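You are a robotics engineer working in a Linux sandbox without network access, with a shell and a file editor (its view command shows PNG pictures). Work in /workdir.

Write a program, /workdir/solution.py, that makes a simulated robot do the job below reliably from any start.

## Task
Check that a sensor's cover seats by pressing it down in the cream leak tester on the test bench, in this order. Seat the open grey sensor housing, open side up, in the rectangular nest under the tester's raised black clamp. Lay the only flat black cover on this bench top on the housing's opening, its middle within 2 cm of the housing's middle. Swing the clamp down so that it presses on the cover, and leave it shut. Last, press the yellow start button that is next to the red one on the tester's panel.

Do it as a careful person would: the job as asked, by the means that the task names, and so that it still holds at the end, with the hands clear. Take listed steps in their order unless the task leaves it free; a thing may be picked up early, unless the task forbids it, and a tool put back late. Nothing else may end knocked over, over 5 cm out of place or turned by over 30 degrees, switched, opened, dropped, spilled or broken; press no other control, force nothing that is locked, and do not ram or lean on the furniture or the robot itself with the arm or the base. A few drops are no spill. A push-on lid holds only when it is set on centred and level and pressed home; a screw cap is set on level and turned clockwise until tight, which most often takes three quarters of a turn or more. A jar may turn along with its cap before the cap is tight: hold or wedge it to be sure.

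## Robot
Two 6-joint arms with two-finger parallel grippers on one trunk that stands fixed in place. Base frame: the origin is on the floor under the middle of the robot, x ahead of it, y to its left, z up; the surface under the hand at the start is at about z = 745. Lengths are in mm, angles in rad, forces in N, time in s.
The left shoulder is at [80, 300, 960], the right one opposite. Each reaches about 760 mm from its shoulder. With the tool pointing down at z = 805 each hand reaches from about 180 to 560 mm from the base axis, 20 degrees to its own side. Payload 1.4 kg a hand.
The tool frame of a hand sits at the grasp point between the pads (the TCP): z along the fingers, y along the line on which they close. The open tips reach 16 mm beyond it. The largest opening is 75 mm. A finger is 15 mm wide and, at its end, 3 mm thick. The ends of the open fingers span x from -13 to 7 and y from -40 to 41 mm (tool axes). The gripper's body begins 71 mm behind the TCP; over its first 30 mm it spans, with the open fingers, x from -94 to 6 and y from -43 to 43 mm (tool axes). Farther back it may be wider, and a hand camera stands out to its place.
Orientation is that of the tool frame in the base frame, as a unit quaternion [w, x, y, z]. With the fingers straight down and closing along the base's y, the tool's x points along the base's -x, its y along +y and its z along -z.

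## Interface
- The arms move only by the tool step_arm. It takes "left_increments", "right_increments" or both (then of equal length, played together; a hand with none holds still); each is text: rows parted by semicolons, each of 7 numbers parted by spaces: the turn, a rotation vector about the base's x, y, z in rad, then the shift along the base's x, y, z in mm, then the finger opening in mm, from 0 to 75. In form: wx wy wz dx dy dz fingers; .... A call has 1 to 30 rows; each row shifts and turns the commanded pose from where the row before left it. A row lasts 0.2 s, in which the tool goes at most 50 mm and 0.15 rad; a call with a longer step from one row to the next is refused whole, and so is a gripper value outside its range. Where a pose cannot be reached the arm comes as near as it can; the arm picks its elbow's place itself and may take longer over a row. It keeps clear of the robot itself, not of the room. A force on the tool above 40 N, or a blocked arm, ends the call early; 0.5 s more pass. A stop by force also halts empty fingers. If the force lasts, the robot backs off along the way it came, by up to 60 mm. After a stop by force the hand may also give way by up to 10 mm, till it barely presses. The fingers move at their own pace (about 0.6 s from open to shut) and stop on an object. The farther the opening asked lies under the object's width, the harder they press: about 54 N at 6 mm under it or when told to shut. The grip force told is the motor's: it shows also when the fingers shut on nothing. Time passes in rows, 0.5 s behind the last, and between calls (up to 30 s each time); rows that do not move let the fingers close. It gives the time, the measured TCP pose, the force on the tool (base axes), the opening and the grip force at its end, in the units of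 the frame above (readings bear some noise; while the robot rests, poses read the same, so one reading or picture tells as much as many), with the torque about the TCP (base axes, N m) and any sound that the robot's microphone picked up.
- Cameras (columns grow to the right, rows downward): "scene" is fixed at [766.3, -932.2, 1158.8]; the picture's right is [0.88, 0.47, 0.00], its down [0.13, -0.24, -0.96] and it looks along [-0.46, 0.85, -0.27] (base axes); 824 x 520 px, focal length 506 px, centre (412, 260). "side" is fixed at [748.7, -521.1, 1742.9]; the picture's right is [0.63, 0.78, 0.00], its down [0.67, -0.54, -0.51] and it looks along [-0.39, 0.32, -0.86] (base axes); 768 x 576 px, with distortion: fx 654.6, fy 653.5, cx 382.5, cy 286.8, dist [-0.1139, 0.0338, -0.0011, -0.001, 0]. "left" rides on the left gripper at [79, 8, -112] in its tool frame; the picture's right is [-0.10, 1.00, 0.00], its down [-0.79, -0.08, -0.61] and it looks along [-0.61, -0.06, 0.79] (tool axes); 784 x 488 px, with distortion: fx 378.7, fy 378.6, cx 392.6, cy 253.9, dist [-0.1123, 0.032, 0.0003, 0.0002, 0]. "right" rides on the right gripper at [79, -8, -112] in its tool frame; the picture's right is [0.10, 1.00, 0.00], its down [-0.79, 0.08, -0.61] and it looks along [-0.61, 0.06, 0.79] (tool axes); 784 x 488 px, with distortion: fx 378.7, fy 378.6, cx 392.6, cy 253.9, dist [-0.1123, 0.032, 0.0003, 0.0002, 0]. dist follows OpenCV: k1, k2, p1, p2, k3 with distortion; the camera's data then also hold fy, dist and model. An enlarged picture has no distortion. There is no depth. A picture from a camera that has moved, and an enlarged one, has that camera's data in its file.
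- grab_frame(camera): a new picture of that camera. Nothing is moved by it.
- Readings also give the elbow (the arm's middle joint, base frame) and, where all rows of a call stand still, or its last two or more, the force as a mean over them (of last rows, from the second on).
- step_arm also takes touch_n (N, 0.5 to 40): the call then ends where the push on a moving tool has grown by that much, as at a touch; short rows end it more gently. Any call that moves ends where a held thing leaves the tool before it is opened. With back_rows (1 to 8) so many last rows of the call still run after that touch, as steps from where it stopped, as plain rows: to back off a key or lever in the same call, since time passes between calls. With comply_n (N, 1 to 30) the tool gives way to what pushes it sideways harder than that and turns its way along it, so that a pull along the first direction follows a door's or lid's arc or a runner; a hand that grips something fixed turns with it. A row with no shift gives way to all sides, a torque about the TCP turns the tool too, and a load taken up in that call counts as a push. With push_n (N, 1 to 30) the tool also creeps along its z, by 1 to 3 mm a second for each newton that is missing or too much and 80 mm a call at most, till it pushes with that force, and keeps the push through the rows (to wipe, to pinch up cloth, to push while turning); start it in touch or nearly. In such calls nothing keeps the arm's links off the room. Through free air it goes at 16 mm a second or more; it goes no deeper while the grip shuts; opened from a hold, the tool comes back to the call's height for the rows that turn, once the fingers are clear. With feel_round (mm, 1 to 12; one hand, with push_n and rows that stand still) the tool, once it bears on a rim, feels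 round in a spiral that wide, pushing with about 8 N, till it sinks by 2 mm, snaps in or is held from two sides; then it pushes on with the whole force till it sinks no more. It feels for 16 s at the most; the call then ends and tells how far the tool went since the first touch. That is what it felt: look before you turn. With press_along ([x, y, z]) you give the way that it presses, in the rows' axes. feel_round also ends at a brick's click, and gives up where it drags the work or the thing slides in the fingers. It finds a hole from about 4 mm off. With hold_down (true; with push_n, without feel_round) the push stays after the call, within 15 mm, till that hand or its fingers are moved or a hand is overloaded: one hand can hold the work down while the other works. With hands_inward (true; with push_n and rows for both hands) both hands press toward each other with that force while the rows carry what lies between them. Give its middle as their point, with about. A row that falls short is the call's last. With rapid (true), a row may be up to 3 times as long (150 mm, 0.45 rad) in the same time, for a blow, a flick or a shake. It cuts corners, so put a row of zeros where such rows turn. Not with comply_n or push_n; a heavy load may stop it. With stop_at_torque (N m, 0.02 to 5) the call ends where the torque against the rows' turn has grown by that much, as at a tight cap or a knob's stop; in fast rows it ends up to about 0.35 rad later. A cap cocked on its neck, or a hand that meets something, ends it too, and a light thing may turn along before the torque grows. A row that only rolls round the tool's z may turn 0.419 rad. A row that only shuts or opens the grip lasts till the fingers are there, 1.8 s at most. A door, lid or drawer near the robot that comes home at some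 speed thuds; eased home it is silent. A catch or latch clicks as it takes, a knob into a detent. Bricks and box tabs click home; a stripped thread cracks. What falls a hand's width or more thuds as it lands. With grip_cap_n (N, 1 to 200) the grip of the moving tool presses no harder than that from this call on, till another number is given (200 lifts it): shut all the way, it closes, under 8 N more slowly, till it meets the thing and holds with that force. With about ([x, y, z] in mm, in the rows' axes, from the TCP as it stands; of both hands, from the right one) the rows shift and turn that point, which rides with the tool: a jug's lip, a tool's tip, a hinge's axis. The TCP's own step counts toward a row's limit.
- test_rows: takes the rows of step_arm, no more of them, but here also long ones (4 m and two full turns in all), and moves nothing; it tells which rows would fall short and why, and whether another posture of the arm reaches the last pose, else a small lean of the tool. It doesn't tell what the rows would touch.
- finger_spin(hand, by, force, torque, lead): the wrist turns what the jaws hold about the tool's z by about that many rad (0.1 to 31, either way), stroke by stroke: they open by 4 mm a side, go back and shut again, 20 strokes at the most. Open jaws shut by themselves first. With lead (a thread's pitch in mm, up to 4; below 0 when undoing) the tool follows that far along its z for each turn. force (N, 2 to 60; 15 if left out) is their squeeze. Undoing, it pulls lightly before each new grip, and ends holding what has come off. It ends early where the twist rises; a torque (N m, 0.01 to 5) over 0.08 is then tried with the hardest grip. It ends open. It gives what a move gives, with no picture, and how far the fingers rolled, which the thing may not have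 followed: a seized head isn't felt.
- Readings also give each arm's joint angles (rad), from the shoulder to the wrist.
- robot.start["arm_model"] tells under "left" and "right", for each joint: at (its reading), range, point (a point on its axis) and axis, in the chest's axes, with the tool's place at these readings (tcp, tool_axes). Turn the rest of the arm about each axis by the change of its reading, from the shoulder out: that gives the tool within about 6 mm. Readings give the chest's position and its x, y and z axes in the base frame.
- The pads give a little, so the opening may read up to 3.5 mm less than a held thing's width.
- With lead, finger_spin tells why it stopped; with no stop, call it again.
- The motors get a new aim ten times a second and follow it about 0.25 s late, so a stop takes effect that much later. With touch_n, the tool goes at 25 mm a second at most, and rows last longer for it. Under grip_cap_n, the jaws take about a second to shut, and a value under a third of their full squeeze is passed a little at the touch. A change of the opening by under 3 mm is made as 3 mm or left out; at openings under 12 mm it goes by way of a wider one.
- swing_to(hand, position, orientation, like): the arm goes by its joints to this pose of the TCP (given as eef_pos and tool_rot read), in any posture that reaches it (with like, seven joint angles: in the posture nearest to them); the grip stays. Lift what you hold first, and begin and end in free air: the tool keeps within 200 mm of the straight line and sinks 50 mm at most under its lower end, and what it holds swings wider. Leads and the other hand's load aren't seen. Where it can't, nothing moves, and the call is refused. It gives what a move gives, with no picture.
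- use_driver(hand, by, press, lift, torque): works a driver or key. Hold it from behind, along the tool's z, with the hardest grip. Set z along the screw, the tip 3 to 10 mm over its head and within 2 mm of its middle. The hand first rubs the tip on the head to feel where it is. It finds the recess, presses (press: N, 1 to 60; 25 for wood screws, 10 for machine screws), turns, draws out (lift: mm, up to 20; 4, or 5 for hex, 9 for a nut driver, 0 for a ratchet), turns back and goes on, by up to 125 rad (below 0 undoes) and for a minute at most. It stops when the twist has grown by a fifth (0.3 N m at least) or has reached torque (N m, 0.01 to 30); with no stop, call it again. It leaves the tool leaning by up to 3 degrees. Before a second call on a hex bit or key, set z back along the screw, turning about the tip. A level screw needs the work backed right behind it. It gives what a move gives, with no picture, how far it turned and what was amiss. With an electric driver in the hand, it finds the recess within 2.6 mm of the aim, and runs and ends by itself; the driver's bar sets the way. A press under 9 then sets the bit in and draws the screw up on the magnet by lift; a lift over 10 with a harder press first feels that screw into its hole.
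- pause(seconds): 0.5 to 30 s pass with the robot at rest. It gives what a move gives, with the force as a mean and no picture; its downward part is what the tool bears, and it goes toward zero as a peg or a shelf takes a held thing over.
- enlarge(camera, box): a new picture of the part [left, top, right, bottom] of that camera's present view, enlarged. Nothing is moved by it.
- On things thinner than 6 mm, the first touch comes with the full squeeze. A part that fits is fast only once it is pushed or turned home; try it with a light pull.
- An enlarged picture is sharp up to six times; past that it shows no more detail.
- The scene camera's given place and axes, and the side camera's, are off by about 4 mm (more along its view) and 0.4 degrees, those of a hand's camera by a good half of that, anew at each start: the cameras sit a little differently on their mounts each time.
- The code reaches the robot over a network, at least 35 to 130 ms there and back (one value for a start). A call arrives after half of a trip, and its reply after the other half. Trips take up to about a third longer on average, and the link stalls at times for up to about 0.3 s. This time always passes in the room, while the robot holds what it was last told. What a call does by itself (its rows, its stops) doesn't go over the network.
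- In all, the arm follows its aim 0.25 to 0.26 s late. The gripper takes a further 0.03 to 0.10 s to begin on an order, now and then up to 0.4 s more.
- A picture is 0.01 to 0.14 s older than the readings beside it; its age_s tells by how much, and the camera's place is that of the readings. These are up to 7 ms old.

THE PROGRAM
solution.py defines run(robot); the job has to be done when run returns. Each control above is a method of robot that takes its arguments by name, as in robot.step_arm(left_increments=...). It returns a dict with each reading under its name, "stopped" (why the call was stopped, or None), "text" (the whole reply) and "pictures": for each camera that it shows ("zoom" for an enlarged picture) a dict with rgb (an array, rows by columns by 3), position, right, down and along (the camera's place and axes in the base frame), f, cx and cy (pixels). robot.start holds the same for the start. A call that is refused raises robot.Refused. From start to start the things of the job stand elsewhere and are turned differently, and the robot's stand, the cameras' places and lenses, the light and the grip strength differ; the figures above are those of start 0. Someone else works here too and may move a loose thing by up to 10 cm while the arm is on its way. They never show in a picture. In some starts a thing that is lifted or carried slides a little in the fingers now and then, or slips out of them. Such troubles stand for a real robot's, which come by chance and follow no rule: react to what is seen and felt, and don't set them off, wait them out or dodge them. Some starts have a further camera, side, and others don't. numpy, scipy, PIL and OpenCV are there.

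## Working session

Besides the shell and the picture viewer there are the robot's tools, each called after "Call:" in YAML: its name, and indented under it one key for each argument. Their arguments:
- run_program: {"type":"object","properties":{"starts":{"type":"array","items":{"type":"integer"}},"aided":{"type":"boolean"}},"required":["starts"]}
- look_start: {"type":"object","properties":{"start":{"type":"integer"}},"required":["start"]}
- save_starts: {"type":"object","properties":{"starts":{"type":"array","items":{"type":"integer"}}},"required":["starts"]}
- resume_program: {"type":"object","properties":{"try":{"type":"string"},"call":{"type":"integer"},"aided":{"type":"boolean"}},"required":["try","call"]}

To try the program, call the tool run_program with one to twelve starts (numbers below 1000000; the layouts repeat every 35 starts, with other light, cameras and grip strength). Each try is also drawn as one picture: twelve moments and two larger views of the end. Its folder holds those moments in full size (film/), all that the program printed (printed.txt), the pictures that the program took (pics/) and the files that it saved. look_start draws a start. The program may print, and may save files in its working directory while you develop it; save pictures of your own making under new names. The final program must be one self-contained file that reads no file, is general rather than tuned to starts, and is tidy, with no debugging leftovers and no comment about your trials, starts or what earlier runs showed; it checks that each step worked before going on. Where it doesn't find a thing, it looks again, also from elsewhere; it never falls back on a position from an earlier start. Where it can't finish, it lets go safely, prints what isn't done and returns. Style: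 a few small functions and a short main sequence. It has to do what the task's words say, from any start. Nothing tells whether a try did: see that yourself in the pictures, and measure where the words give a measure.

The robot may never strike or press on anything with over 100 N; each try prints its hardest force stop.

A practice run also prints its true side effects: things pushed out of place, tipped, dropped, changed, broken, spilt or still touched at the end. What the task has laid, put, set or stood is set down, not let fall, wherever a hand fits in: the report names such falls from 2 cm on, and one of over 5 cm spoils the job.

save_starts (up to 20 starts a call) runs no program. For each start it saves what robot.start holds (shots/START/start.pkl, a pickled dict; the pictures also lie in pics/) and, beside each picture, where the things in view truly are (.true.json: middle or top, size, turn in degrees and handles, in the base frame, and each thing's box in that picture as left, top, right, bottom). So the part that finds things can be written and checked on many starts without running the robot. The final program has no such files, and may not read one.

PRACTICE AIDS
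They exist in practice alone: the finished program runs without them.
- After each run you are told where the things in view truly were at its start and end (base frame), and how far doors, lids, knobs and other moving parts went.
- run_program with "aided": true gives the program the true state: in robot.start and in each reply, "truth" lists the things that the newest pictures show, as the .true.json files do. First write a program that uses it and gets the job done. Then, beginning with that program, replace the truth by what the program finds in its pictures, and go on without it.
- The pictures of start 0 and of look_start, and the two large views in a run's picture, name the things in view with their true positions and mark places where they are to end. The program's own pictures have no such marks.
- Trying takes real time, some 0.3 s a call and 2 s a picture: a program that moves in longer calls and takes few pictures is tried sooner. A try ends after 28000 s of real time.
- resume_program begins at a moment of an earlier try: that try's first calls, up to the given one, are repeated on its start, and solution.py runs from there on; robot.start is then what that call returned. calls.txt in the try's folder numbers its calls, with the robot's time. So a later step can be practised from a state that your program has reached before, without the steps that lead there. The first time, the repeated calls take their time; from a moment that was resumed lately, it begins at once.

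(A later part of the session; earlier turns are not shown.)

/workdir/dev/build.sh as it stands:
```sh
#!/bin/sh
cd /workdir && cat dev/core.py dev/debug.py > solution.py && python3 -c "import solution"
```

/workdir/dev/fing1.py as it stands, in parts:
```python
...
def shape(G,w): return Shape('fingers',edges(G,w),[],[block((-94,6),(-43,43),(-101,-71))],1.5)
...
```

```bash
cd /workdir && sh dev/build.sh && cat dev/tplan.py && time python3 dev/tplan.py > /tmp/plan_motor.txt; diff /tmp/plan_after.txt /tmp/plan_motor.txt
```

```text
import sys,pickle,time,json,glob; sys.path.insert(0,'.')
import solution as S
from solution import *
from solution import _d
for s in range(35):
    st=pickle.load(open(f'shots/{s}/start.pkl','rb')); T={t['name']:t for f in glob.glob(f'shots/{s}/pics/*.true.json') for t in json.load(open(f))['things']}
    r=type('R',(),dict(start=st)); N=np.array([*T['leak tester nest']['top'][:2],745]); arms=Arm(r,'right'),Arm(r,'left')
    for a in arms: a.stand=frame(-N)
    out=[]
    for name,part,goal in (('sensor housing',HOUSING,level(0,0,30,90)),('cover',COVER,level(0,0,52,90))):
        pose=level(*(np.array(T[name]['centre'])-N)[:2],0,T[name]['yaw']); t=time.time()
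        for k in range(3):
            arm,grip,place=plan(arms,part,pose,goal); h=pose@grip; e=place@grip
            out.append('%s %s p%.0f e%.0f/%.0f yaw%.0f>%.0f%s'%(name[0],arm.side[0],np.degrees(np.arcsin(-grip[2,0]*-1)),effort(arm,h,75),effort(arm,e,52),np.degrees(np.arctan2(-h[0,1],h[1,1])),np.degrees(np.arctan2(-e[0,1],e[1,1])),'' if place[2,3] else '@%d,%d'%tuple(place[:2,3])))
            pose=place
            if place[2,3]>0: break
        out.append('%.0fs'%(time.time()-t))
    print(s,' | '.join(out))
3,4c3,4
< 2 s l p-0 e0/0 yaw-95>-40@-110,210 | s r p-0 e0/10 yaw140>90 | 4s | c r p-0 e0/14 yaw-84>90 | 0s
< 3 s r p-20 e0/26 yaw29>90 | 3s | c r p-0 e0/18 yaw-1>-90 | 0s
---
> 2 s l p-0 e0/0 yaw-95>-40@-110,210 | s r p-0 e0/10 yaw140>90 | 2s | c r p-0 e0/14 yaw-84>90 | 0s
> 3 s r p-20 e0/26 yaw29>90 | 2s | c r p-0 e0/18 yaw-1>-90 | 0s
6c6
< 5 s l p-0 e0/0 yaw80>-60@-110,175 | s r p-0 e0/12 yaw-60>-90 | 4s | c r p-0 e0/18 yaw28>-90 | 0s
---
> 5 s l p-0 e0/0 yaw80>-60@-110,175 | s r p-0 e0/12 yaw-60>-90 | 2s | c r p-0 e0/18 yaw28>-90 | 0s
8,10c8,10
< 7 s l p-10 e0/0 yaw-38>-60@-110,175 | s r p-0 e0/12 yaw-60>-90 | 3s | c r p-0 e0/18 yaw52>-90 | 0s
< 8 s l p-0 e7/0 yaw-132>-100@-145,140 | s r p-0 e5/18 yaw80>-90 | 2s | c r p-0 e0/23 yaw68>-90 | 0s
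< 9 s l p-0 e0/0 yaw61>-60@-110,175 | s r p-0 e0/12 yaw-60>-90 | 4s | c r p-0 e0/17 yaw-15>-90 | 0s
---
> 7 s l p-10 e0/0 yaw-38>-60@-110,175 | s r p-0 e0/12 yaw-60>-90 | 2s | c r p-0 e0/18 yaw52>-90 | 0s
> 8 s l p-0 e7/0 yaw-132>-100@-145,140 | s r p-0 e5/18 yaw80>-90 | 1s | c r p-0 e0/23 yaw68>-90 | 0s
> 9 s l p-0 e0/0 yaw61>-60@-110,175 | s r p-0 e0/12 yaw-60>-90 | 2s | c r p-0 e0/17 yaw-15>-90 | 0s
12,16c12,16
< 11 s r p10 e15/10 yaw173>-90 | 0s | c r p-0 e0/13 yaw68>-90 | 0s
< 12 s l p-0 e0/0 yaw29>-100@-145,140 | s r p-0 e5/18 yaw80>-90 | 2s | c r p-0 e0/23 yaw42>-90 | 0s
< 13 s r p10 e14/15 yaw162>-90 | 2s | c r p-0 e0/23 yaw23>-90 | 0s
< 14 s l p-0 e0/0 yaw-78>-80@-145,175 | s r p-0 e0/12 yaw100>-90 | 4s | c r p-0 e7/18 yaw47>-90 | 0s
< 15 s l p-10 e1/0 yaw46>-100@-145,140 | s r p-0 e5/18 yaw80>-90 | 2s | c r p-0 e0/23 yaw53>-90 | 0s
---
> 11 s l p-0 e0/0 yaw-7>-40@-110,280 | s r p-0 e0/10 yaw140>-90 | 3s | c r p-0 e0/13 yaw68>-90 | 0s
> 12 s l p-0 e5/0 yaw29>-100@-145,140 | s r p-0 e5/18 yaw80>-90 | 1s | c r p-0 e0/23 yaw42>-90 | 0s
> 13 s r p10 e14/15 yaw162>-90 | 1s | c r p-0 e0/23 yaw23>-90 | 0s
> 14 s l p-0 e0/0 yaw-78>-80@-145,175 | s r p-0 e0/12 yaw100>-90 | 2s | c r p-0 e7/18 yaw47>-90 | 0s
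> 15 s l p-10 e1/0 yaw46>-100@-145,140 | s r p-0 e5/18 yaw80>-90 | 1s | c r p-0 e0/23 yaw53>-90 | 0s
19,20c19,20
< 18 s l p-0 e0/0 yaw30>-40@-110,210 | s r p-0 e0/10 yaw140>90 | 4s | c r p-0 e0/14 yaw59>90 | 0s
< 19 s l p-0 e0/0 yaw-27>-100@-145,140 | s r p-0 e5/18 yaw80>-90 | 2s | c r p-0 e0/23 yaw83>-90 | 0s
---
> 18 s l p-0 e0/0 yaw30>-40@-110,210 | s r p-0 e0/10 yaw140>90 | 2s | c r p-0 e0/14 yaw59>90 | 0s
> 19 s l p-0 e0/0 yaw-27>-100@-145,140 | s r p-0 e5/18 yaw80>-90 | 1s | c r p-0 e0/23 yaw83>-90 | 0s
22c22
< 21 s l p-0 e0/0 yaw-55>-100@-145,140 | s r p-0 e5/18 yaw80>-90 | 2s | c r p-0 e0/23 yaw56>-90 | 0s
---
> 21 s l p-0 e2/0 yaw-55>-100@-145,140 | s r p-0 e5/18 yaw80>-90 | 1s | c r p-0 e0/23 yaw56>-90 | 0s
27,28c27,28
< 26 s l p-0 e1/0 yaw-42>-100@-145,140 | s r p-0 e5/18 yaw80>-90 | 2s | c r p-0 e0/23 yaw10>-90 | 0s
< 27 s l p-0 e0/0 yaw22>-80@-145,175 | s r p-0 e0/12 yaw100>-90 | 4s | c r p-0 e0/17 yaw55>-90 | 0s
---
> 26 s l p-0 e4/0 yaw-42>-100@-145,140 | s r p-0 e5/18 yaw80>-90 | 1s | c r p-0 e0/23 yaw10>-90 | 0s
> 27 s l p-0 e0/0 yaw22>-80@-145,175 | s r p-0 e0/12 yaw100>-90 | 2s | c r p-0 e0/17 yaw55>-90 | 0s
30c30
< 29 s l p-0 e14/0 yaw-72>-60@-110,175 | s r p-0 e0/12 yaw-60>-90 | 4s | c r p-0 e0/18 yaw-124>-90 | 0s
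---
> 29 s l p-0 e14/0 yaw-72>-60@-110,175 | s r p-0 e0/12 yaw-60>-90 | 2s | c r p-0 e0/18 yaw-124>-90 | 0s
32c32
< 31 s r p10 e14/15 yaw-74>-90 | 2s | c r p-0 e0/23 yaw-30>-90 | 0s
---
> 31 s r p10 e14/15 yaw-74>-90 | 1s | c r p-0 e0/23 yaw-30>-90 | 0s
34c34
< 33 s l p-0 e0/0 yaw35>-60@-110,175 | s r p-0 e0/12 yaw-60>-90 | 4s | c r p-0 e1/17 yaw58>-90 | 0s
---
> 33 s l p-0 e0/0 yaw35>-60@-110,175 | s r p-0 e0/12 yaw-60>-90 | 2s | c r p-0 e1/17 yaw58>-90 | 0s
real	1m4.922s
user	1m4.043s
sys	0m1.613s
```

Call:
run_program:
  starts: [184,186,7,15]

```text
start 184: the program ran to its end; ended at 186 s after 104 calls; force stops 0; side effects: none; picture: runs/034_start184/film.png
truly, at the start (base frame, mm): sensor housing middle [446.0, 63.0, 756.0], turned -119.0 degrees; leak tester nest top [540.0, -150.0, 775.0], turned -90.0 degrees; cover middle [465.0, -334.0, 746.0], turned 165.0 degrees; leak tester clamp middle [613.0, -150.0, 900.0], turned to 85.0 degrees (shut 0.0, open 85.0); leak tester start button middle [723.0, -185.0, 995.0], slid to -0.0 (shut 0.0, open 5.0); pin press power switch middle [458.0, 315.0, 787.0], turned to 0.0 degrees (shut 0.0, open 90.0); pin press right start button middle [515.0, 300.0, 822.0], slid to -0.0 (shut 0.0, open 5.0); pin press ram middle [594.0, 395.0, 989.0], slid to -0.0 (shut 0.0, open 68.0); pin press left start button middle [515.0, 520.0, 822.0], slid to -0.0 (shut 0.0, open 5.0); capacitor middle [636.0, 168.0, 909.0], turned -88.0 degrees; connector pin row middle [632.0, 191.0, 774.0], slid to 0.0 (shut 0.0, open 6.0); connector middle [632.0, 191.0, 759.0], turned -88.0 degrees; connector pin row middle [688.0, 190.0, 774.0], slid to 0.0 (shut 0.0, open 6.0); connector middle [688.0, 190.0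, 759.0], turned -88.0 degrees; parts bin middle [687.0, 191.0, 795.0], turned -90.0 degrees; parts bin middle [705.0, 191.0, 936.0], turned -90.0 degrees
truly, at the end (base frame, mm): sensor housing middle [539.0, -149.0, 786.0], turned -91.0 degrees; leak tester nest top [540.0, -150.0, 775.0], turned -90.0 degrees; cover middle [537.0, -151.0, 798.0], turned 90.0 degrees; leak tester clamp middle [551.0, -150.0, 821.0], turned to 0.5 degrees (shut 0.0, open 85.0); leak tester start button middle [723.0, -185.0, 995.0], slid to -0.0 (shut 0.0, open 5.0); leak tester power switch middle [718.0, -345.0, 990.0], turned to 90.0 degrees (shut 0.0, open 90.0); pin press left start button middle [515.0, 520.0, 822.0], slid to -0.0 (shut 0.0, open 5.0); heat sink middle [645.0, 59.0, 900.0], turned -88.0 degrees; parts bin middle [705.0, 59.0, 936.0], turned -90.0 degrees; heat sink middle [704.0, 58.0, 900.0], turned -90.0 degrees; pin press power switch middle [458.0, 315.0, 787.0], turned to 0.0 degrees (shut 0.0, open 90.0); scanner dock power switch middle [530.0, 702.0, 797.0], turned to 0.0 degrees (shut 0.0, open 90.0); heat sink middle [764.0, 59.0, 900.0], turned -91.0 degrees; spare scanner middle [589.0, 657.0, 867.0], turned -90.0 degrees; pin press ram middle [594.0, 395.0, 989.0], slid to -0.0 (shut 0.0, open 68.0); pin press right start button middle [515.0, 300.0, 822.0], slid to -0.0 (shut 0.0, open 5.0)
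truly, parts that move: leak tester clamp turns from 0 (shut) to 85 (open) degrees: 85 at the start, 0.5 to 85 on the way, 0.5 at the end; leak tester start button slides from 0 (shut) to 5 (open) mm: -0 at the start, -0 to 5 on the way, -0 at the end; pin press power switch turns from 0 (shut) to 90 (open) degrees: 0 at the start, 0 to 0 on the way, 0 at the end; pin press right start button slides from 0 (shut) to 5 (open) mm: -0 at the start, -0 to -0 on the way, -0 at the end; pin press ram slides from 0 (shut) to 68 (open) mm: -0 at the start, -0 to -0 on the way, -0 at the end; pin press left start button slides from 0 (shut) to 5 (open) mm: -0 at the start, -0 to -0 on the way, -0 at the end; connector pin row slides from 0 (shut) to 6 (open) mm: 0 at the start, 0 to 0 on the way, 0 at the end; scanner dock power switch turns from 0 (shut) to 90 (open) degrees: 0 at the start, 0 to 0 on the way, 0 at the end

start 186: the program ran to its end; ended at 207 s after 118 calls; force stops 0; side effects: none; picture: runs/034_start186/film.png
truly, at the start (base frame, mm): sensor housing middle [402.0, 132.0, 756.0], turned 173.0 degrees; leak tester nest top [490.0, -200.0, 775.0], turned -90.0 degrees; cover middle [343.0, -523.0, 746.0], turned 68.0 degrees; leak tester clamp middle [563.0, -200.0, 900.0], turned to 85.0 degrees (shut 0.0, open 85.0); leak tester start button middle [673.0, -235.0, 995.0], slid to -0.0 (shut 0.0, open 5.0); pin press power switch middle [408.0, 265.0, 787.0], turned to 0.0 degrees (shut 0.0, open 90.0); pin press right start button middle [465.0, 250.0, 822.0], slid to -0.0 (shut 0.0, open 5.0); pin press left start button middle [465.0, 470.0, 822.0], slid to -0.0 (shut 0.0, open 5.0); pin press ram middle [544.0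, 345.0, 989.0], slid to -0.0 (shut 0.0, open 68.0); leak tester power switch middle [668.0, -395.0, 990.0], turned to 90.0 degrees (shut 0.0, open 90.0); connector pin row middle [540.0, 141.0, 774.0], slid to 0.0 (shut 0.0, open 6.0); connector middle [540.0, 141.0, 759.0], turned -88.0 degrees; capacitor middle [586.0, 162.0, 909.0], turned -89.0 degrees; capacitor middle [586.0, 118.0, 909.0], turned -88.0 degrees; relay middle [546.0, -15.0, 765.0], turned -91.0 degrees; connector pin row middle [596.0, 140.0, 774.0], slid to 0.0 (shut 0.0, open 6.0)
truly, at the end (base frame, mm): sensor housing middle [487.0, -199.0, 786.0], turned -90.0 degrees; leak tester nest top [490.0, -200.0, 775.0], turned -90.0 degrees; cover middle [485.0, -199.0, 798.0], turned -90.0 degrees; leak tester clamp middle [501.0, -200.0, 821.0], turned to 0.5 degrees (shut 0.0, open 85.0); leak tester start button middle [673.0, -235.0, 995.0], slid to -0.0 (shut 0.0, open 5.0); leak tester power switch middle [668.0, -395.0, 990.0], turned to 90.0 degrees (shut 0.0, open 90.0); pin press left start button middle [465.0, 470.0, 822.0], slid to -0.0 (shut 0.0, open 5.0); heat sink middle [595.0, 9.0, 900.0], turned -88.0 degrees; parts bin middle [655.0, 9.0, 936.0], turned -90.0 degrees; heat sink middle [654.0, 8.0, 900.0], turned -90.0 degrees; pin press power switch middle [408.0, 265.0, 787.0], turned to 0.0 degrees (shut 0.0, open 90.0); heat sink middle [714.0, 9.0, 900.0], turned -91.0 degrees; relay middle [546.0, -15.0, 765.0], turned -91.0 degrees; scanner dock power switch middle [480.0, 652.0, 797.0], turned to 0.0 degrees (shut 0.0, open 90.0); parts bin middle [595.0, 9.0, 795.0], turned -90.0 degrees; pin press right start button middle [465.0, 250.0, 822.0], slid to -0.0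 (shut 0.0, open 5.0)
truly, parts that move: leak tester clamp turns from 0 (shut) to 85 (open) degrees: 85 at the start, 0.5 to 85 on the way, 0.5 at the end; leak tester start button slides from 0 (shut) to 5 (open) mm: -0 at the start, -0 to 5 on the way, -0 at the end; pin press power switch turns from 0 (shut) to 90 (open) degrees: 0 at the start, 0 to 0 on the way, 0 at the end; pin press right start button slides from 0 (shut) to 5 (open) mm: -0 at the start, -0 to -0 on the way, -0 at the end; pin press left start button slides from 0 (shut) to 5 (open) mm: -0 at the start, -0 to -0 on the way, -0 at the end; pin press ram slides from 0 (shut) to 68 (open) mm: -0 at the start, -0 to -0 on the way, -0 at the end; leak tester power switch turns from 0 (shut) to 90 (open) degrees: 90 at the start, 90 to 90 on the way, 90 at the end; connector pin row slides from 0 (shut) to 6 (open) mm: 0 at the start, 0 to 0 on the way, 0 at the end

start 7: the program ran to its end; ended at 252 s after 148 calls; force stops 0; side effects: none; picture: runs/034_start7/film.png
truly, at the start (base frame, mm): sensor housing middle [477.0, 90.0, 756.0], turned -38.0 degrees; leak tester nest top [540.0, -150.0, 775.0], turned -90.0 degrees; cover middle [413.0, -415.0, 746.0], turned 52.0 degrees; leak tester clamp middle [613.0, -150.0, 900.0], turned to 85.0 degrees (shut 0.0, open 85.0); leak tester start button middle [723.0, -185.0, 995.0], slid to -0.0 (shut 0.0, open 5.0); pin press power switch middle [458.0, 315.0, 787.0], turned to 0.0 degrees (shut 0.0, open 90.0); pin press right start button middle [515.0, 300.0, 822.0], slid to -0.0 (shut 0.0, open 5.0); pin press ram middle [594.0, 395.0, 989.0], slid to -0.0 (shut 0.0, open 68.0); pin press left start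 button middle [515.0, 520.0, 822.0], slid to -0.0 (shut 0.0, open 5.0); connector pin row middle [628.0, 191.0, 774.0], slid to 0.0 (shut 0.0, open 6.0); connector middle [628.0, 191.0, 759.0], turned -88.0 degrees; capacitor middle [682.0, 212.0, 909.0], turned -88.0 degrees; connector pin row middle [684.0, 190.0, 774.0], slid to 0.0 (shut 0.0, open 6.0); connector middle [684.0, 190.0, 759.0], turned -88.0 degrees; parts bin middle [683.0, 191.0, 795.0], turned -90.0 degrees; parts bin middle [705.0, 191.0, 936.0], turned -90.0 degrees
truly, at the end (base frame, mm): sensor housing middle [540.0, -149.0, 786.0], turned -90.0 degrees; leak tester nest top [540.0, -150.0, 775.0], turned -90.0 degrees; cover middle [537.0, -148.0, 798.0], turned -90.0 degrees; leak tester clamp middle [551.0, -150.0, 821.0], turned to 0.5 degrees (shut 0.0, open 85.0); leak tester start button middle [723.0, -185.0, 995.0], slid to -0.0 (shut 0.0, open 5.0); leak tester power switch middle [718.0, -345.0, 990.0], turned to 90.0 degrees (shut 0.0, open 90.0); heat sink middle [645.0, 59.0, 900.0], turned -88.0 degrees; parts bin middle [705.0, 59.0, 936.0], turned -90.0 degrees; heat sink middle [704.0, 58.0, 900.0], turned -90.0 degrees; pin press power switch middle [458.0, 315.0, 787.0], turned to 0.0 degrees (shut 0.0, open 90.0); heat sink middle [764.0, 59.0, 900.0], turned -91.0 degrees; relay middle [634.0, 35.0, 765.0], turned -91.0 degrees; pin press ram middle [594.0, 395.0, 989.0], slid to -0.0 (shut 0.0, open 68.0); parts bin middle [683.0, 59.0, 795.0], turned -90.0 degrees; pin press right start button middle [515.0, 300.0, 822.0], slid to -0.0 (shut 0.0, open 5.0); relay middle [634.0, 82.0, 765.0], turned -92.0 degrees
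truly, parts that move: leak tester clamp turns from 0 (shut) to 85 (open) degrees: 85 at the start, 0.5 to 85 on the way, 0.5 at the end; leak tester start button slides from 0 (shut) to 5 (open) mm: -0 at the start, -0 to 5 on the way, -0 at the end; pin press power switch turns from 0 (shut) to 90 (open) degrees: 0 at the start, 0 to 0 on the way, 0 at the end; pin press right start button slides from 0 (shut) to 5 (open) mm: -0 at the start, -0 to -0 on the way, -0 at the end; pin press ram slides from 0 (shut) to 68 (open) mm: -0 at the start, -0 to -0 on the way, -0 at the end; pin press left start button slides from 0 (shut) to 5 (open) mm: -0 at the start, -0 to -0 on the way, -0 at the end; connector pin row slides from 0 (shut) to 6 (open) mm: 0 at the start, 0 to 0 on the way, 0 at the end; leak tester power switch turns from 0 (shut) to 90 (open) degrees: 90 at the start, 90 to 90 on the way, 90 at the end

start 15: the program ran to its end; ended at 266 s after 146 calls; force stops 0; side effects: none; picture: runs/034_start15/film.png
truly, at the start (base frame, mm): sensor housing middle [489.0, 219.0, 756.0], turned 46.0 degrees; leak tester nest top [540.0, -100.0, 775.0], turned -90.0 degrees; cover middle [380.0, -183.0, 746.0], turned -127.0 degrees; leak tester clamp middle [613.0, -100.0, 900.0], turned to 85.0 degrees (shut 0.0, open 85.0); leak tester start button middle [723.0, -135.0, 995.0], slid to -0.0 (shut 0.0, open 5.0); pin press power switch middle [458.0, 365.0, 787.0], turned to 0.0 degrees (shut 0.0, open 90.0); pin press right start button middle [515.0, 350.0, 822.0], slid to -0.0 (shut 0.0, open 5.0); capacitor middle [636.0, 262.0, 909.0], turned -89.0 degrees; capacitor middle [636.0, 218.0, 909.0], turned -88.0 degrees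; pin press ram middle [594.0, 445.0, 989.0], slid to -0.0 (shut 0.0, open 68.0); connector pin row middle [625.0, 241.0, 774.0], slid to 0.0 (shut 0.0, open 6.0); connector middle [625.0, 241.0, 759.0], turned -88.0 degrees; capacitor middle [682.0, 262.0, 909.0], turned -88.0 degrees; pin press left start button middle [515.0, 570.0, 822.0], slid to -0.0 (shut 0.0, open 5.0); connector pin row middle [681.0, 240.0, 774.0], slid to 0.0 (shut 0.0, open 6.0); heat sink middle [645.0, 109.0, 900.0], turned -88.0 degrees
truly, at the end (base frame, mm): sensor housing middle [536.0, -102.0, 786.0], turned -90.0 degrees; leak tester nest top [540.0, -100.0, 775.0], turned -90.0 degrees; cover middle [534.0, -101.0, 798.0], turned 90.0 degrees; leak tester clamp middle [551.0, -100.0, 821.0], turned to 0.5 degrees (shut 0.0, open 85.0); leak tester start button middle [723.0, -135.0, 995.0], slid to -0.0 (shut 0.0, open 5.0); leak tester power switch middle [718.0, -295.0, 990.0], turned to 90.0 degrees (shut 0.0, open 90.0); pin press left start button middle [515.0, 570.0, 822.0], slid to -0.0 (shut 0.0, open 5.0); heat sink middle [645.0, 109.0, 900.0], turned -88.0 degrees; parts bin middle [705.0, 109.0, 936.0], turned -90.0 degrees; heat sink middle [704.0, 108.0, 900.0], turned -90.0 degrees; heat sink middle [764.0, 109.0, 900.0], turned -91.0 degrees; pin press right start button middle [515.0, 350.0, 822.0], slid to -0.0 (shut 0.0, open 5.0); relay middle [631.0, 85.0, 765.0], turned -91.0 degrees; pin press ram middle [594.0, 445.0, 989.0], slid to -0.0 (shut 0.0, open 68.0); parts bin middle [680.0, 109.0, 795.0], turned -90.0 degrees; scanner dock power switch middle [530.0, 752.0, 797.0], turned to 0.0 degrees (shut 0.0, open 90.0)
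truly, parts that move: leak tester clamp turns from 0 (shut) to 85 (open) degrees: 85 at the start, 0.5 to 85 on the way, 0.5 at the end; leak tester start button slides from 0 (shut) to 5 (open) mm: -0 at the start, -0 to 5 on the way, -0 at the end; pin press power switch turns from 0 (shut) to 90 (open) degrees: 0 at the start, 0 to 0 on the way, 0 at the end; pin press right start button slides from 0 (shut) to 5 (open) mm: -0 at the start, -0 to -0 on the way, -0 at the end; pin press ram slides from 0 (shut) to 68 (open) mm: -0 at the start, -0 to -0 on the way, -0 at the end; connector pin row slides from 0 (shut) to 6 (open) mm: 0 at the start, 0 to 0 on the way, 0 at the end; pin press left start button slides from 0 (shut) to 5 (open) mm: -0 at the start, -0 to -0 on the way, -0 at the end; scanner dock power switch turns from 0 (shut) to 90 (open) degrees: 0 at the start, 0 to 0 on the way, 0 at the end
```

```bash
cd /workdir && cp dev/core.py dev/core_v11.py && cp dev/core.py solution.py && python3 -c "import solution" && wc -l solution.py && (python3 -m pyflakes solution.py 2>/dev/null; true) && grep -n "open(\|pickle\|truth\|imwrite\|print(" solution.py; ls runs | tail -8; python3 dev/sm.py 034; ls runs/034_start15 runs/034_start15/film; cat runs/034_start*/printed.txt
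```

```text
1208 solution.py
1208:        print(f"Stopped because {trouble}. Not done: {', '.join(to_do)}.")
032_start195
032_start196
032_start197
033_start186
034_start15
034_start184
034_start186
034_start7
034_start7 Tlh(-64,242,1)4 P3 Trh(-108,174,0)4 P4 Trc(-126,-267,-1 p1)4 P3 C B
034_start15 Tlh(-52,321,0 p10)4 P3 Trh(-111,173,2 p10)3! Trh(-173,127,4)4 P3 Trc(-161,-83,-0 p1)4 P3 C B
034_start184 Trh(-94,214,-0 p20)4 P4 Trc(-74,-185,-1 p1)4 P3 C B
034_start186 Trh(-90,337,3 p10)4 P4 s1 Trc(-147,-326,-1 p1)4 P4 C B
runs/034_start15:
calls.txt
film
film.png
log.pkl
pics
printed.txt
solution.py
trace.txt

runs/034_start15/film:
00_0s.png
01_33s.png
02_45s.png
03_62s.png
04_88s.png
05_100s.png
06_125s.png
07_140s.png
08_174s.png
09_207s.png
10_229s.png
11_266s.png
```

View /workdir/runs/034_start15/film.png

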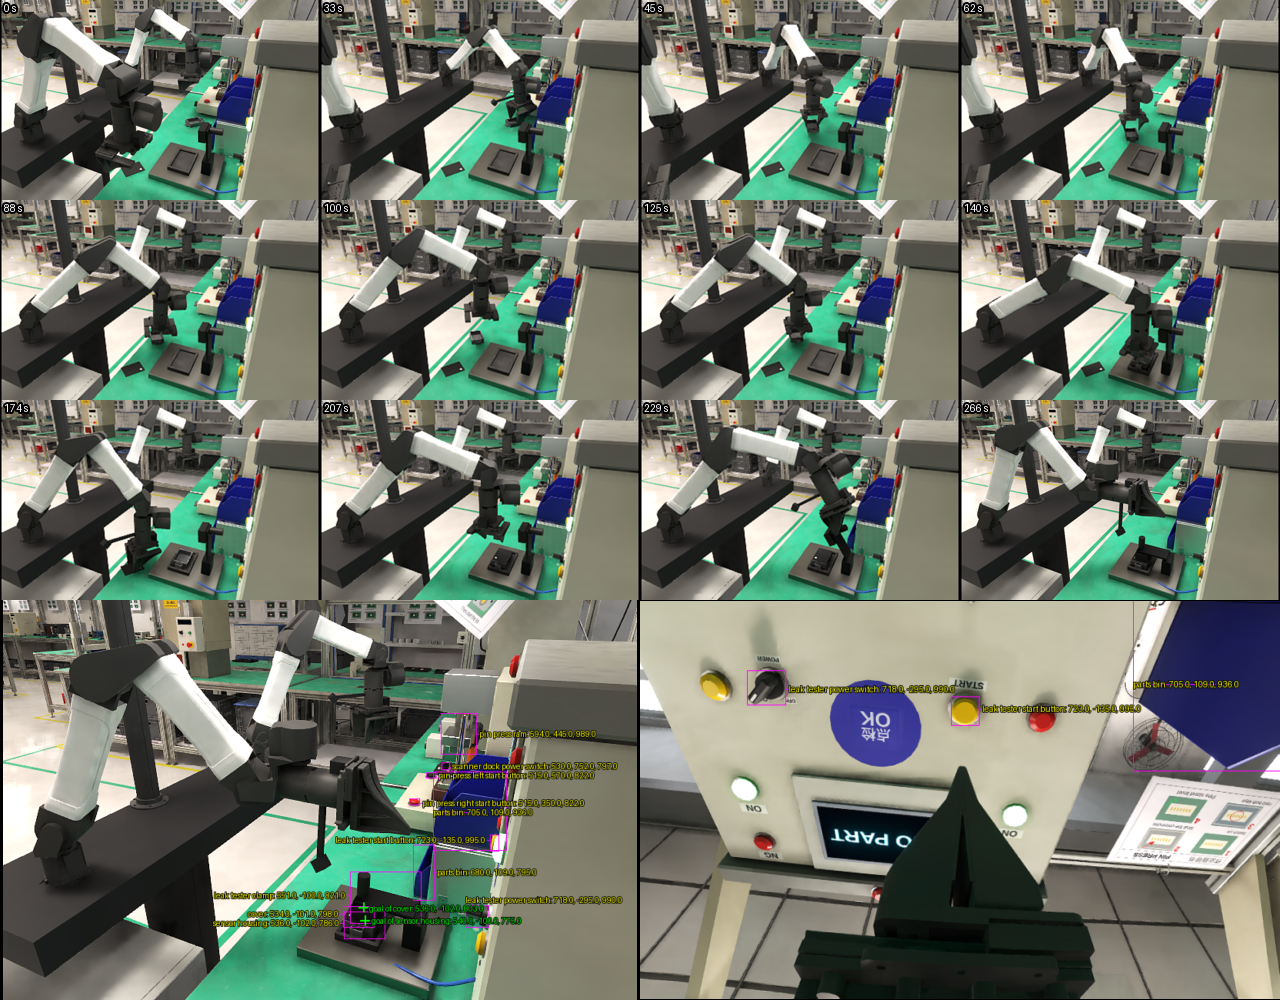

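```bash
cd /workdir && cat runs/034_start15/calls.txt | tail -25 | cut -c1-220; ls runs/034_start15/pics | tail
```

```text
122 227.2 s step_arm
123 229.4 s step_arm
124 231.7 s step_arm
125 233.9 s step_arm
126 236.2 s step_arm
127 238.2 s step_arm
128 239.5 s step_arm
129 240.7 s step_arm
130 241.5 s step_arm
131 243.9 s step_arm
132 246.7 s step_arm
133 246.8 s grab_frame
134 250.8 s step_arm
135 251.1 s grab_frame
136 253.1 s step_arm
137 253.2 s grab_frame
138 255.5 s step_arm
139 256.9 s step_arm
140 258.1 s step_arm
141 259.3 s step_arm
142 260.5 s step_arm
143 261.7 s step_arm
144 262.9 s step_arm
145 263.9 s step_arm
146 266.3 s step_arm
138_right.json
138_right.png
140_right.json
140_right.png
160_right.json
160_right.png
162_right.json
162_right.png
164_right.json
164_right.png
```

```bash
cd /workdir && python3 - <<'E'
import glob,cv2,numpy as np
fs=sorted(glob.glob('runs/03[124]_start*/film.png'))
tiles=[]
for f in fs:
    im=cv2.imread(f); h,w=im.shape[:2]
    t=im[int(h*0.6):,w//2:]
    t=cv2.rotate(t,cv2.ROTATE_180)[40:260,180:600]
    t=cv2.resize(t,(315,165))
    cv2.putText(t,f.split('/')[1],(4,14),0,0.45,(0,0,255),1)
    tiles.append(t)
while len(tiles)%4: tiles.append(np.zeros_like(tiles[0]))
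cv2.imwrite('dev/m2.png',np.vstack([np.hstack(tiles[i:i+4]) for i in range(0,len(tiles),4)]))
print(len(fs))
E
```

```text
24
```

View /workdir/dev/m2.png

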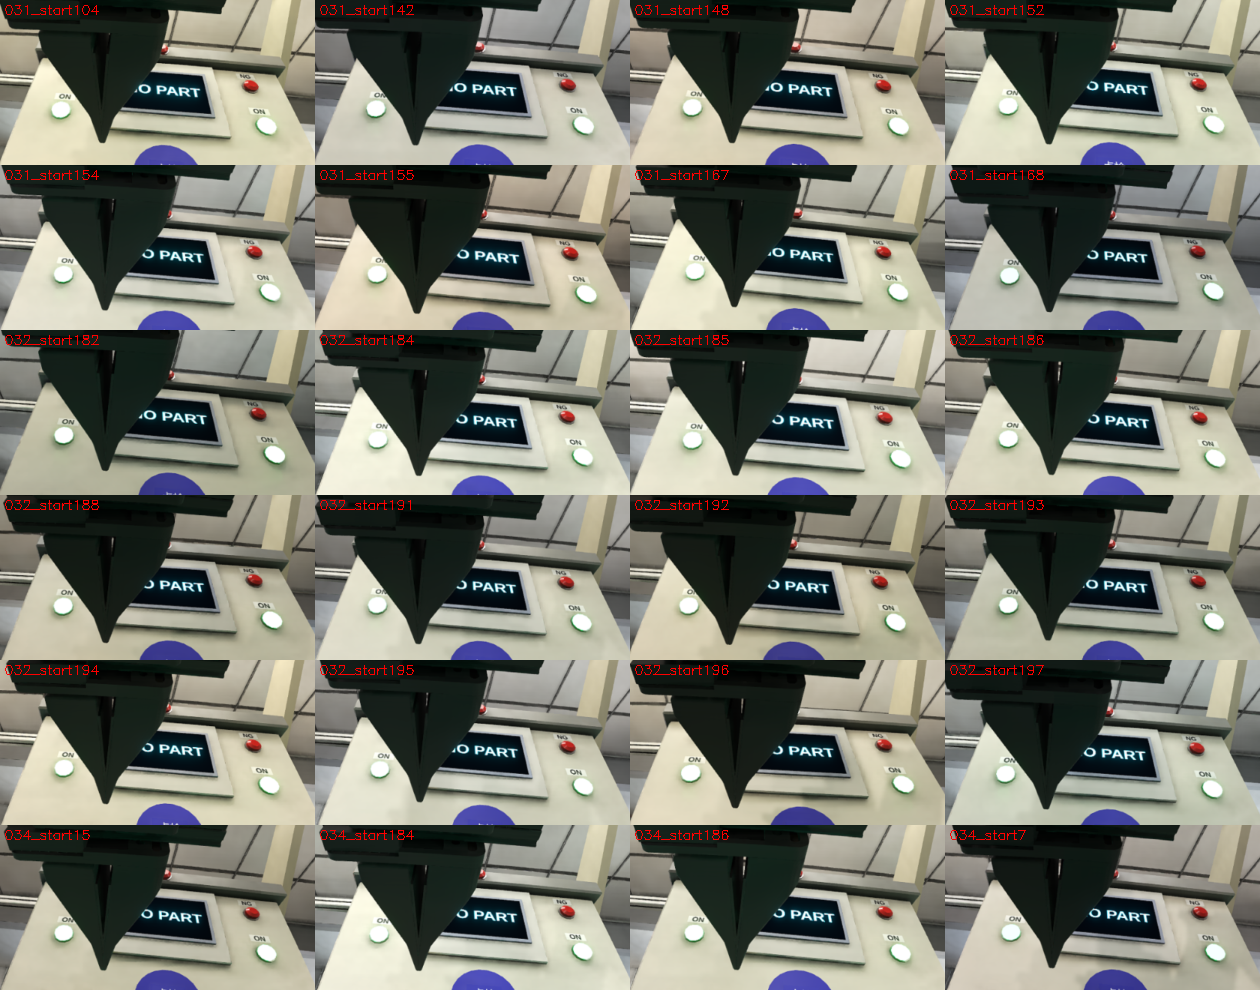

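Call:
run_program:
  starts: [198,199,200,201,202,203,204,205,206,207,208,209]

```text
start 198: the program ran to its end; ended at 214 s after 122 calls; force stops 0; side effects: none; picture: runs/035_start198/film.png
truly, at the start (base frame, mm): sensor housing middle [383.0, -31.0, 756.0], turned -160.0 degrees; leak tester nest top [540.0, -200.0, 775.0], turned -90.0 degrees; cover middle [473.0, -377.0, 746.0], turned -85.0 degrees; leak tester clamp middle [613.0, -200.0, 900.0], turned to 85.0 degrees (shut 0.0, open 85.0); leak tester start button middle [723.0, -235.0, 995.0], slid to -0.0 (shut 0.0, open 5.0); pin press power switch middle [458.0, 265.0, 787.0], turned to 0.0 degrees (shut 0.0, open 90.0); pin press right start button middle [515.0, 250.0, 822.0], slid to -0.0 (shut 0.0, open 5.0); pin press left start button middle [515.0, 470.0, 822.0], slid to -0.0 (shut 0.0, open 5.0); pin press ram middle [594.0, 345.0, 989.0], slid to -0.0 (shut 0.0, open 68.0); connector pin row middle [615.0, 141.0, 774.0], slid to 0.0 (shut 0.0, open 6.0); connector pin row middle [671.0, 140.0, 774.0], slid to 0.0 (shut 0.0, open 6.0); parts bin middle [670.0, 141.0, 795.0], turned -90.0 degrees; connector middle [671.0, 140.0, 759.0], turned -88.0 degrees; leak tester power switch middle [718.0, -395.0, 990.0], turned to 90.0 degrees (shut 0.0, open 90.0); parts bin middle [705.0, 141.0, 936.0], turned -90.0 degrees; relay middle [621.0, 32.0, 765.0], turned -92.0 degrees
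truly, at the end (base frame, mm): sensor housing middle [538.0, -199.0, 786.0], turned -90.0 degrees; leak tester nest top [540.0, -200.0, 775.0], turned -90.0 degrees; cover middle [535.0, -199.0, 798.0], turned -90.0 degrees; leak tester clamp middle [551.0, -200.0, 821.0], turned to 0.5 degrees (shut 0.0, open 85.0); leak tester start button middle [723.0, -235.0, 995.0], slid to -0.0 (shut 0.0, open 5.0); leak tester power switch middle [718.0, -395.0, 990.0], turned to 90.0 degrees (shut 0.0, open 90.0); pin press left start button middle [515.0, 470.0, 822.0], slid to -0.0 (shut 0.0, open 5.0); heat sink middle [645.0, 9.0, 900.0], turned -88.0 degrees; parts bin middle [705.0, 9.0, 936.0], turned -90.0 degrees; heat sink middle [704.0, 8.0, 900.0], turned -90.0 degrees; spare scanner middle [589.0, 607.0, 867.0], turned -90.0 degrees; heat sink middle [764.0, 9.0, 900.0], turned -91.0 degrees; relay middle [621.0, -15.0, 765.0], turned -91.0 degrees; code scanner middle [589.0, 697.0, 867.0], turned -90.0 degrees; parts bin middle [670.0, 9.0, 795.0], turned -90.0 degrees; pin press power switch middle [458.0, 265.0, 787.0], turned to 0.0 degrees (shut 0.0, open 90.0)
truly, parts that move: leak tester clamp turns from 0 (shut) to 85 (open) degrees: 85 at the start, 0.5 to 85 on the way, 0.5 at the end; leak tester start button slides from 0 (shut) to 5 (open) mm: -0 at the start, -0 to 5 on the way, -0 at the end; pin press power switch turns from 0 (shut) to 90 (open) degrees: 0 at the start, 0 to 0 on the way, 0 at the end; pin press right start button slides from 0 (shut) to 5 (open) mm: -0 at the start, -0 to -0 on the way, -0 at the end; pin press left start button slides from 0 (shut) to 5 (open) mm: -0 at the start, -0 to -0 on the way, -0 at the end; pin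 press ram slides from 0 (shut) to 68 (open) mm: -0 at the start, -0 to -0 on the way, -0 at the end; connector pin row slides from 0 (shut) to 6 (open) mm: 0 at the start, 0 to 0 on the way, 0 at the end; leak tester power switch turns from 0 (shut) to 90 (open) degrees: 90 at the start, 90 to 90 on the way, 90 at the end

start 199: the program ran to its end; ended at 197 s after 112 calls; force stops 0; side effects: none; picture: runs/035_start199/film.png
truly, at the start (base frame, mm): sensor housing middle [409.0, -83.0, 756.0], turned 89.0 degrees; leak tester nest top [540.0, -150.0, 775.0], turned -90.0 degrees; cover middle [495.0, -468.0, 746.0], turned 49.0 degrees; leak tester clamp middle [613.0, -150.0, 900.0], turned to 85.0 degrees (shut 0.0, open 85.0); pin press power switch middle [458.0, 315.0, 787.0], turned to 0.0 degrees (shut 0.0, open 90.0); pin press right start button middle [515.0, 300.0, 822.0], slid to -0.0 (shut 0.0, open 5.0); pin press ram middle [594.0, 395.0, 989.0], slid to -0.0 (shut 0.0, open 68.0); pin press left start button middle [515.0, 520.0, 822.0], slid to -0.0 (shut 0.0, open 5.0); connector pin row middle [659.0, 191.0, 774.0], slid to 0.0 (shut 0.0, open 6.0); leak tester power switch middle [718.0, -345.0, 990.0], turned to 90.0 degrees (shut 0.0, open 90.0); parts bin middle [705.0, 191.0, 936.0], turned -90.0 degrees; heat sink middle [645.0, 59.0, 900.0], turned -88.0 degrees; connector pin row middle [715.0, 190.0, 774.0], slid to 0.0 (shut 0.0, open 6.0); connector middle [715.0, 190.0, 759.0], turned -88.0 degrees; parts bin middle [714.0, 191.0, 795.0], turned -90.0 degrees; relay middle [665.0, 82.0, 765.0], turned -92.0 degrees
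truly, at the end (base frame, mm): sensor housing middle [536.0, -152.0, 786.0], turned -90.0 degrees; leak tester nest top [540.0, -150.0, 775.0], turned -90.0 degrees; cover middle [535.0, -151.0, 798.0], turned -90.0 degrees; leak tester clamp middle [551.0, -150.0, 821.0], turned to 0.5 degrees (shut 0.0, open 85.0); leak tester start button middle [723.0, -185.0, 995.0], slid to -0.0 (shut 0.0, open 5.0); leak tester power switch middle [718.0, -345.0, 990.0], turned to 90.0 degrees (shut 0.0, open 90.0); pin press left start button middle [515.0, 520.0, 822.0], slid to -0.0 (shut 0.0, open 5.0); heat sink middle [645.0, 59.0, 900.0], turned -88.0 degrees; parts bin middle [705.0, 59.0, 936.0], turned -90.0 degrees; heat sink middle [704.0, 58.0, 900.0], turned -90.0 degrees; pin press power switch middle [458.0, 315.0, 787.0], turned to 0.0 degrees (shut 0.0, open 90.0); heat sink middle [764.0, 59.0, 900.0], turned -91.0 degrees; spare scanner middle [589.0, 657.0, 867.0], turned -90.0 degrees; pin press ram middle [594.0, 395.0, 989.0], slid to -0.0 (shut 0.0, open 68.0); pin press right start button middle [515.0, 300.0, 822.0], slid to -0.0 (shut 0.0, open 5.0); parts bin middle [714.0, 59.0, 795.0], turned -90.0 degrees
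truly, parts that move: leak tester clamp turns from 0 (shut) to 85 (open) degrees: 85 at the start, 0.5 to 85 on the way, 0.5 at the end; pin press power switch turns from 0 (shut) to 90 (open) degrees: 0 at the start, 0 to 0 on the way, 0 at the end; pin press right start button slides from 0 (shut) to 5 (open) mm: -0 at the start, -0 to -0 on the way, -0 at the end; pin press ram slides from 0 (shut) to 68 (open) mm: -0 at the start, -0 to -0 on the way, -0 at the end; pin press left start button slides from 0 (shut) to 5 (open) mm: -0 at the start, -0 to -0 on the way, -0 at the end; connector pin row slides from 0 (shut) to 6 (open) mm: 0 at the start, 0 to 0 on the way, 0 at the end; leak tester power switch turns from 0 (shut) to 90 (open) degrees: 90 at the start, 90 to 90 on the way, 90 at the end; leak tester start button slides from 0 (shut) to 5 (open) mm: -0 at the start, -0 to 5 on the way, -0 at the end

start 200: the program ran to its end; ended at 295 s after 163 calls; force stops 0; side effects: none; picture: runs/035_start200/film.png
truly, at the start (base frame, mm): sensor housing middle [451.0, 204.0, 756.0], turned -113.0 degrees; leak tester nest top [540.0, -100.0, 775.0], turned -90.0 degrees; cover middle [482.0, -274.0, 746.0], turned -3.0 degrees; leak tester clamp middle [613.0, -100.0, 900.0], turned to 85.0 degrees (shut 0.0, open 85.0); pin press power switch middle [458.0, 365.0, 787.0], turned to 0.0 degrees (shut 0.0, open 90.0); pin press right start button middle [515.0, 350.0, 822.0], slid to -0.0 (shut 0.0, open 5.0); connector pin row middle [593.0, 241.0, 774.0], slid to 0.0 (shut 0.0, open 6.0); connector middle [593.0, 241.0, 759.0], turned -88.0 degrees; capacitor middle [636.0, 218.0, 909.0], turned -88.0 degrees; pin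 press ram middle [594.0, 445.0, 989.0], slid to -0.0 (shut 0.0, open 68.0); connector pin row middle [649.0, 240.0, 774.0], slid to 0.0 (shut 0.0, open 6.0); parts bin middle [648.0, 241.0, 795.0], turned -90.0 degrees; connector middle [649.0, 240.0, 759.0], turned -88.0 degrees; relay middle [599.0, 132.0, 765.0], turned -92.0 degrees; pin press left start button middle [515.0, 570.0, 822.0], slid to -0.0 (shut 0.0, open 5.0); heat sink middle [645.0, 109.0, 900.0], turned -88.0 degrees
truly, at the end (base frame, mm): sensor housing middle [537.0, -102.0, 786.0], turned 90.0 degrees; leak tester nest top [540.0, -100.0, 775.0], turned -90.0 degrees; cover middle [537.0, -102.0, 798.0], turned -90.0 degrees; leak tester clamp middle [551.0, -100.0, 821.0], turned to 0.5 degrees (shut 0.0, open 85.0); leak tester start button middle [723.0, -135.0, 995.0], slid to -0.0 (shut 0.0, open 5.0); leak tester power switch middle [718.0, -295.0, 990.0], turned to 90.0 degrees (shut 0.0, open 90.0); pin press left start button middle [515.0, 570.0, 822.0], slid to -0.0 (shut 0.0, open 5.0); heat sink middle [645.0, 109.0, 900.0], turned -88.0 degrees; parts bin middle [705.0, 109.0, 936.0], turned -90.0 degrees; heat sink middle [704.0, 108.0, 900.0], turned -90.0 degrees; pin press right start button middle [515.0, 350.0, 822.0], slid to -0.0 (shut 0.0, open 5.0); pin press ram middle [594.0, 445.0, 989.0], slid to -0.0 (shut 0.0, open 68.0); heat sink middle [764.0, 109.0, 900.0], turned -91.0 degrees; parts bin middle [648.0, 109.0, 795.0], turned -90.0 degrees; scanner dock power switch middle [530.0, 752.0, 797.0], turned to 0.0 degrees (shut 0.0, open 90.0); spare scanner middle [589.0, 707.0, 867.0], turned -90.0 degrees
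truly, parts that move: leak tester clamp turns from 0 (shut) to 85 (open) degrees: 85 at the start, 0.5 to 85 on the way, 0.5 at the end; pin press power switch turns from 0 (shut) to 90 (open) degrees: 0 at the start, 0 to 0 on the way, 0 at the end; pin press right start button slides from 0 (shut) to 5 (open) mm: -0 at the start, -0 to -0 on the way, -0 at the end; connector pin row slides from 0 (shut) to 6 (open) mm: 0 at the start, 0 to 0 on the way, 0 at the end; pin press ram slides from 0 (shut) to 68 (open) mm: -0 at the start, -0 to -0 on the way, -0 at the end; pin press left start button slides from 0 (shut) to 5 (open) mm: -0 at the start, -0 to -0 on the way, -0 at the end; scanner dock power switch turns from 0 (shut) to 90 (open) degrees: 0 at the start, 0 to 0 on the way, 0 at the end; leak tester power switch turns from 0 (shut) to 90 (open) degrees: 90 at the start, 90 to 90 on the way, 90 at the end

start 201: the program ran to its end; ended at 318 s after 175 calls; force stops 0; side effects: none; picture: runs/035_start201/film.png
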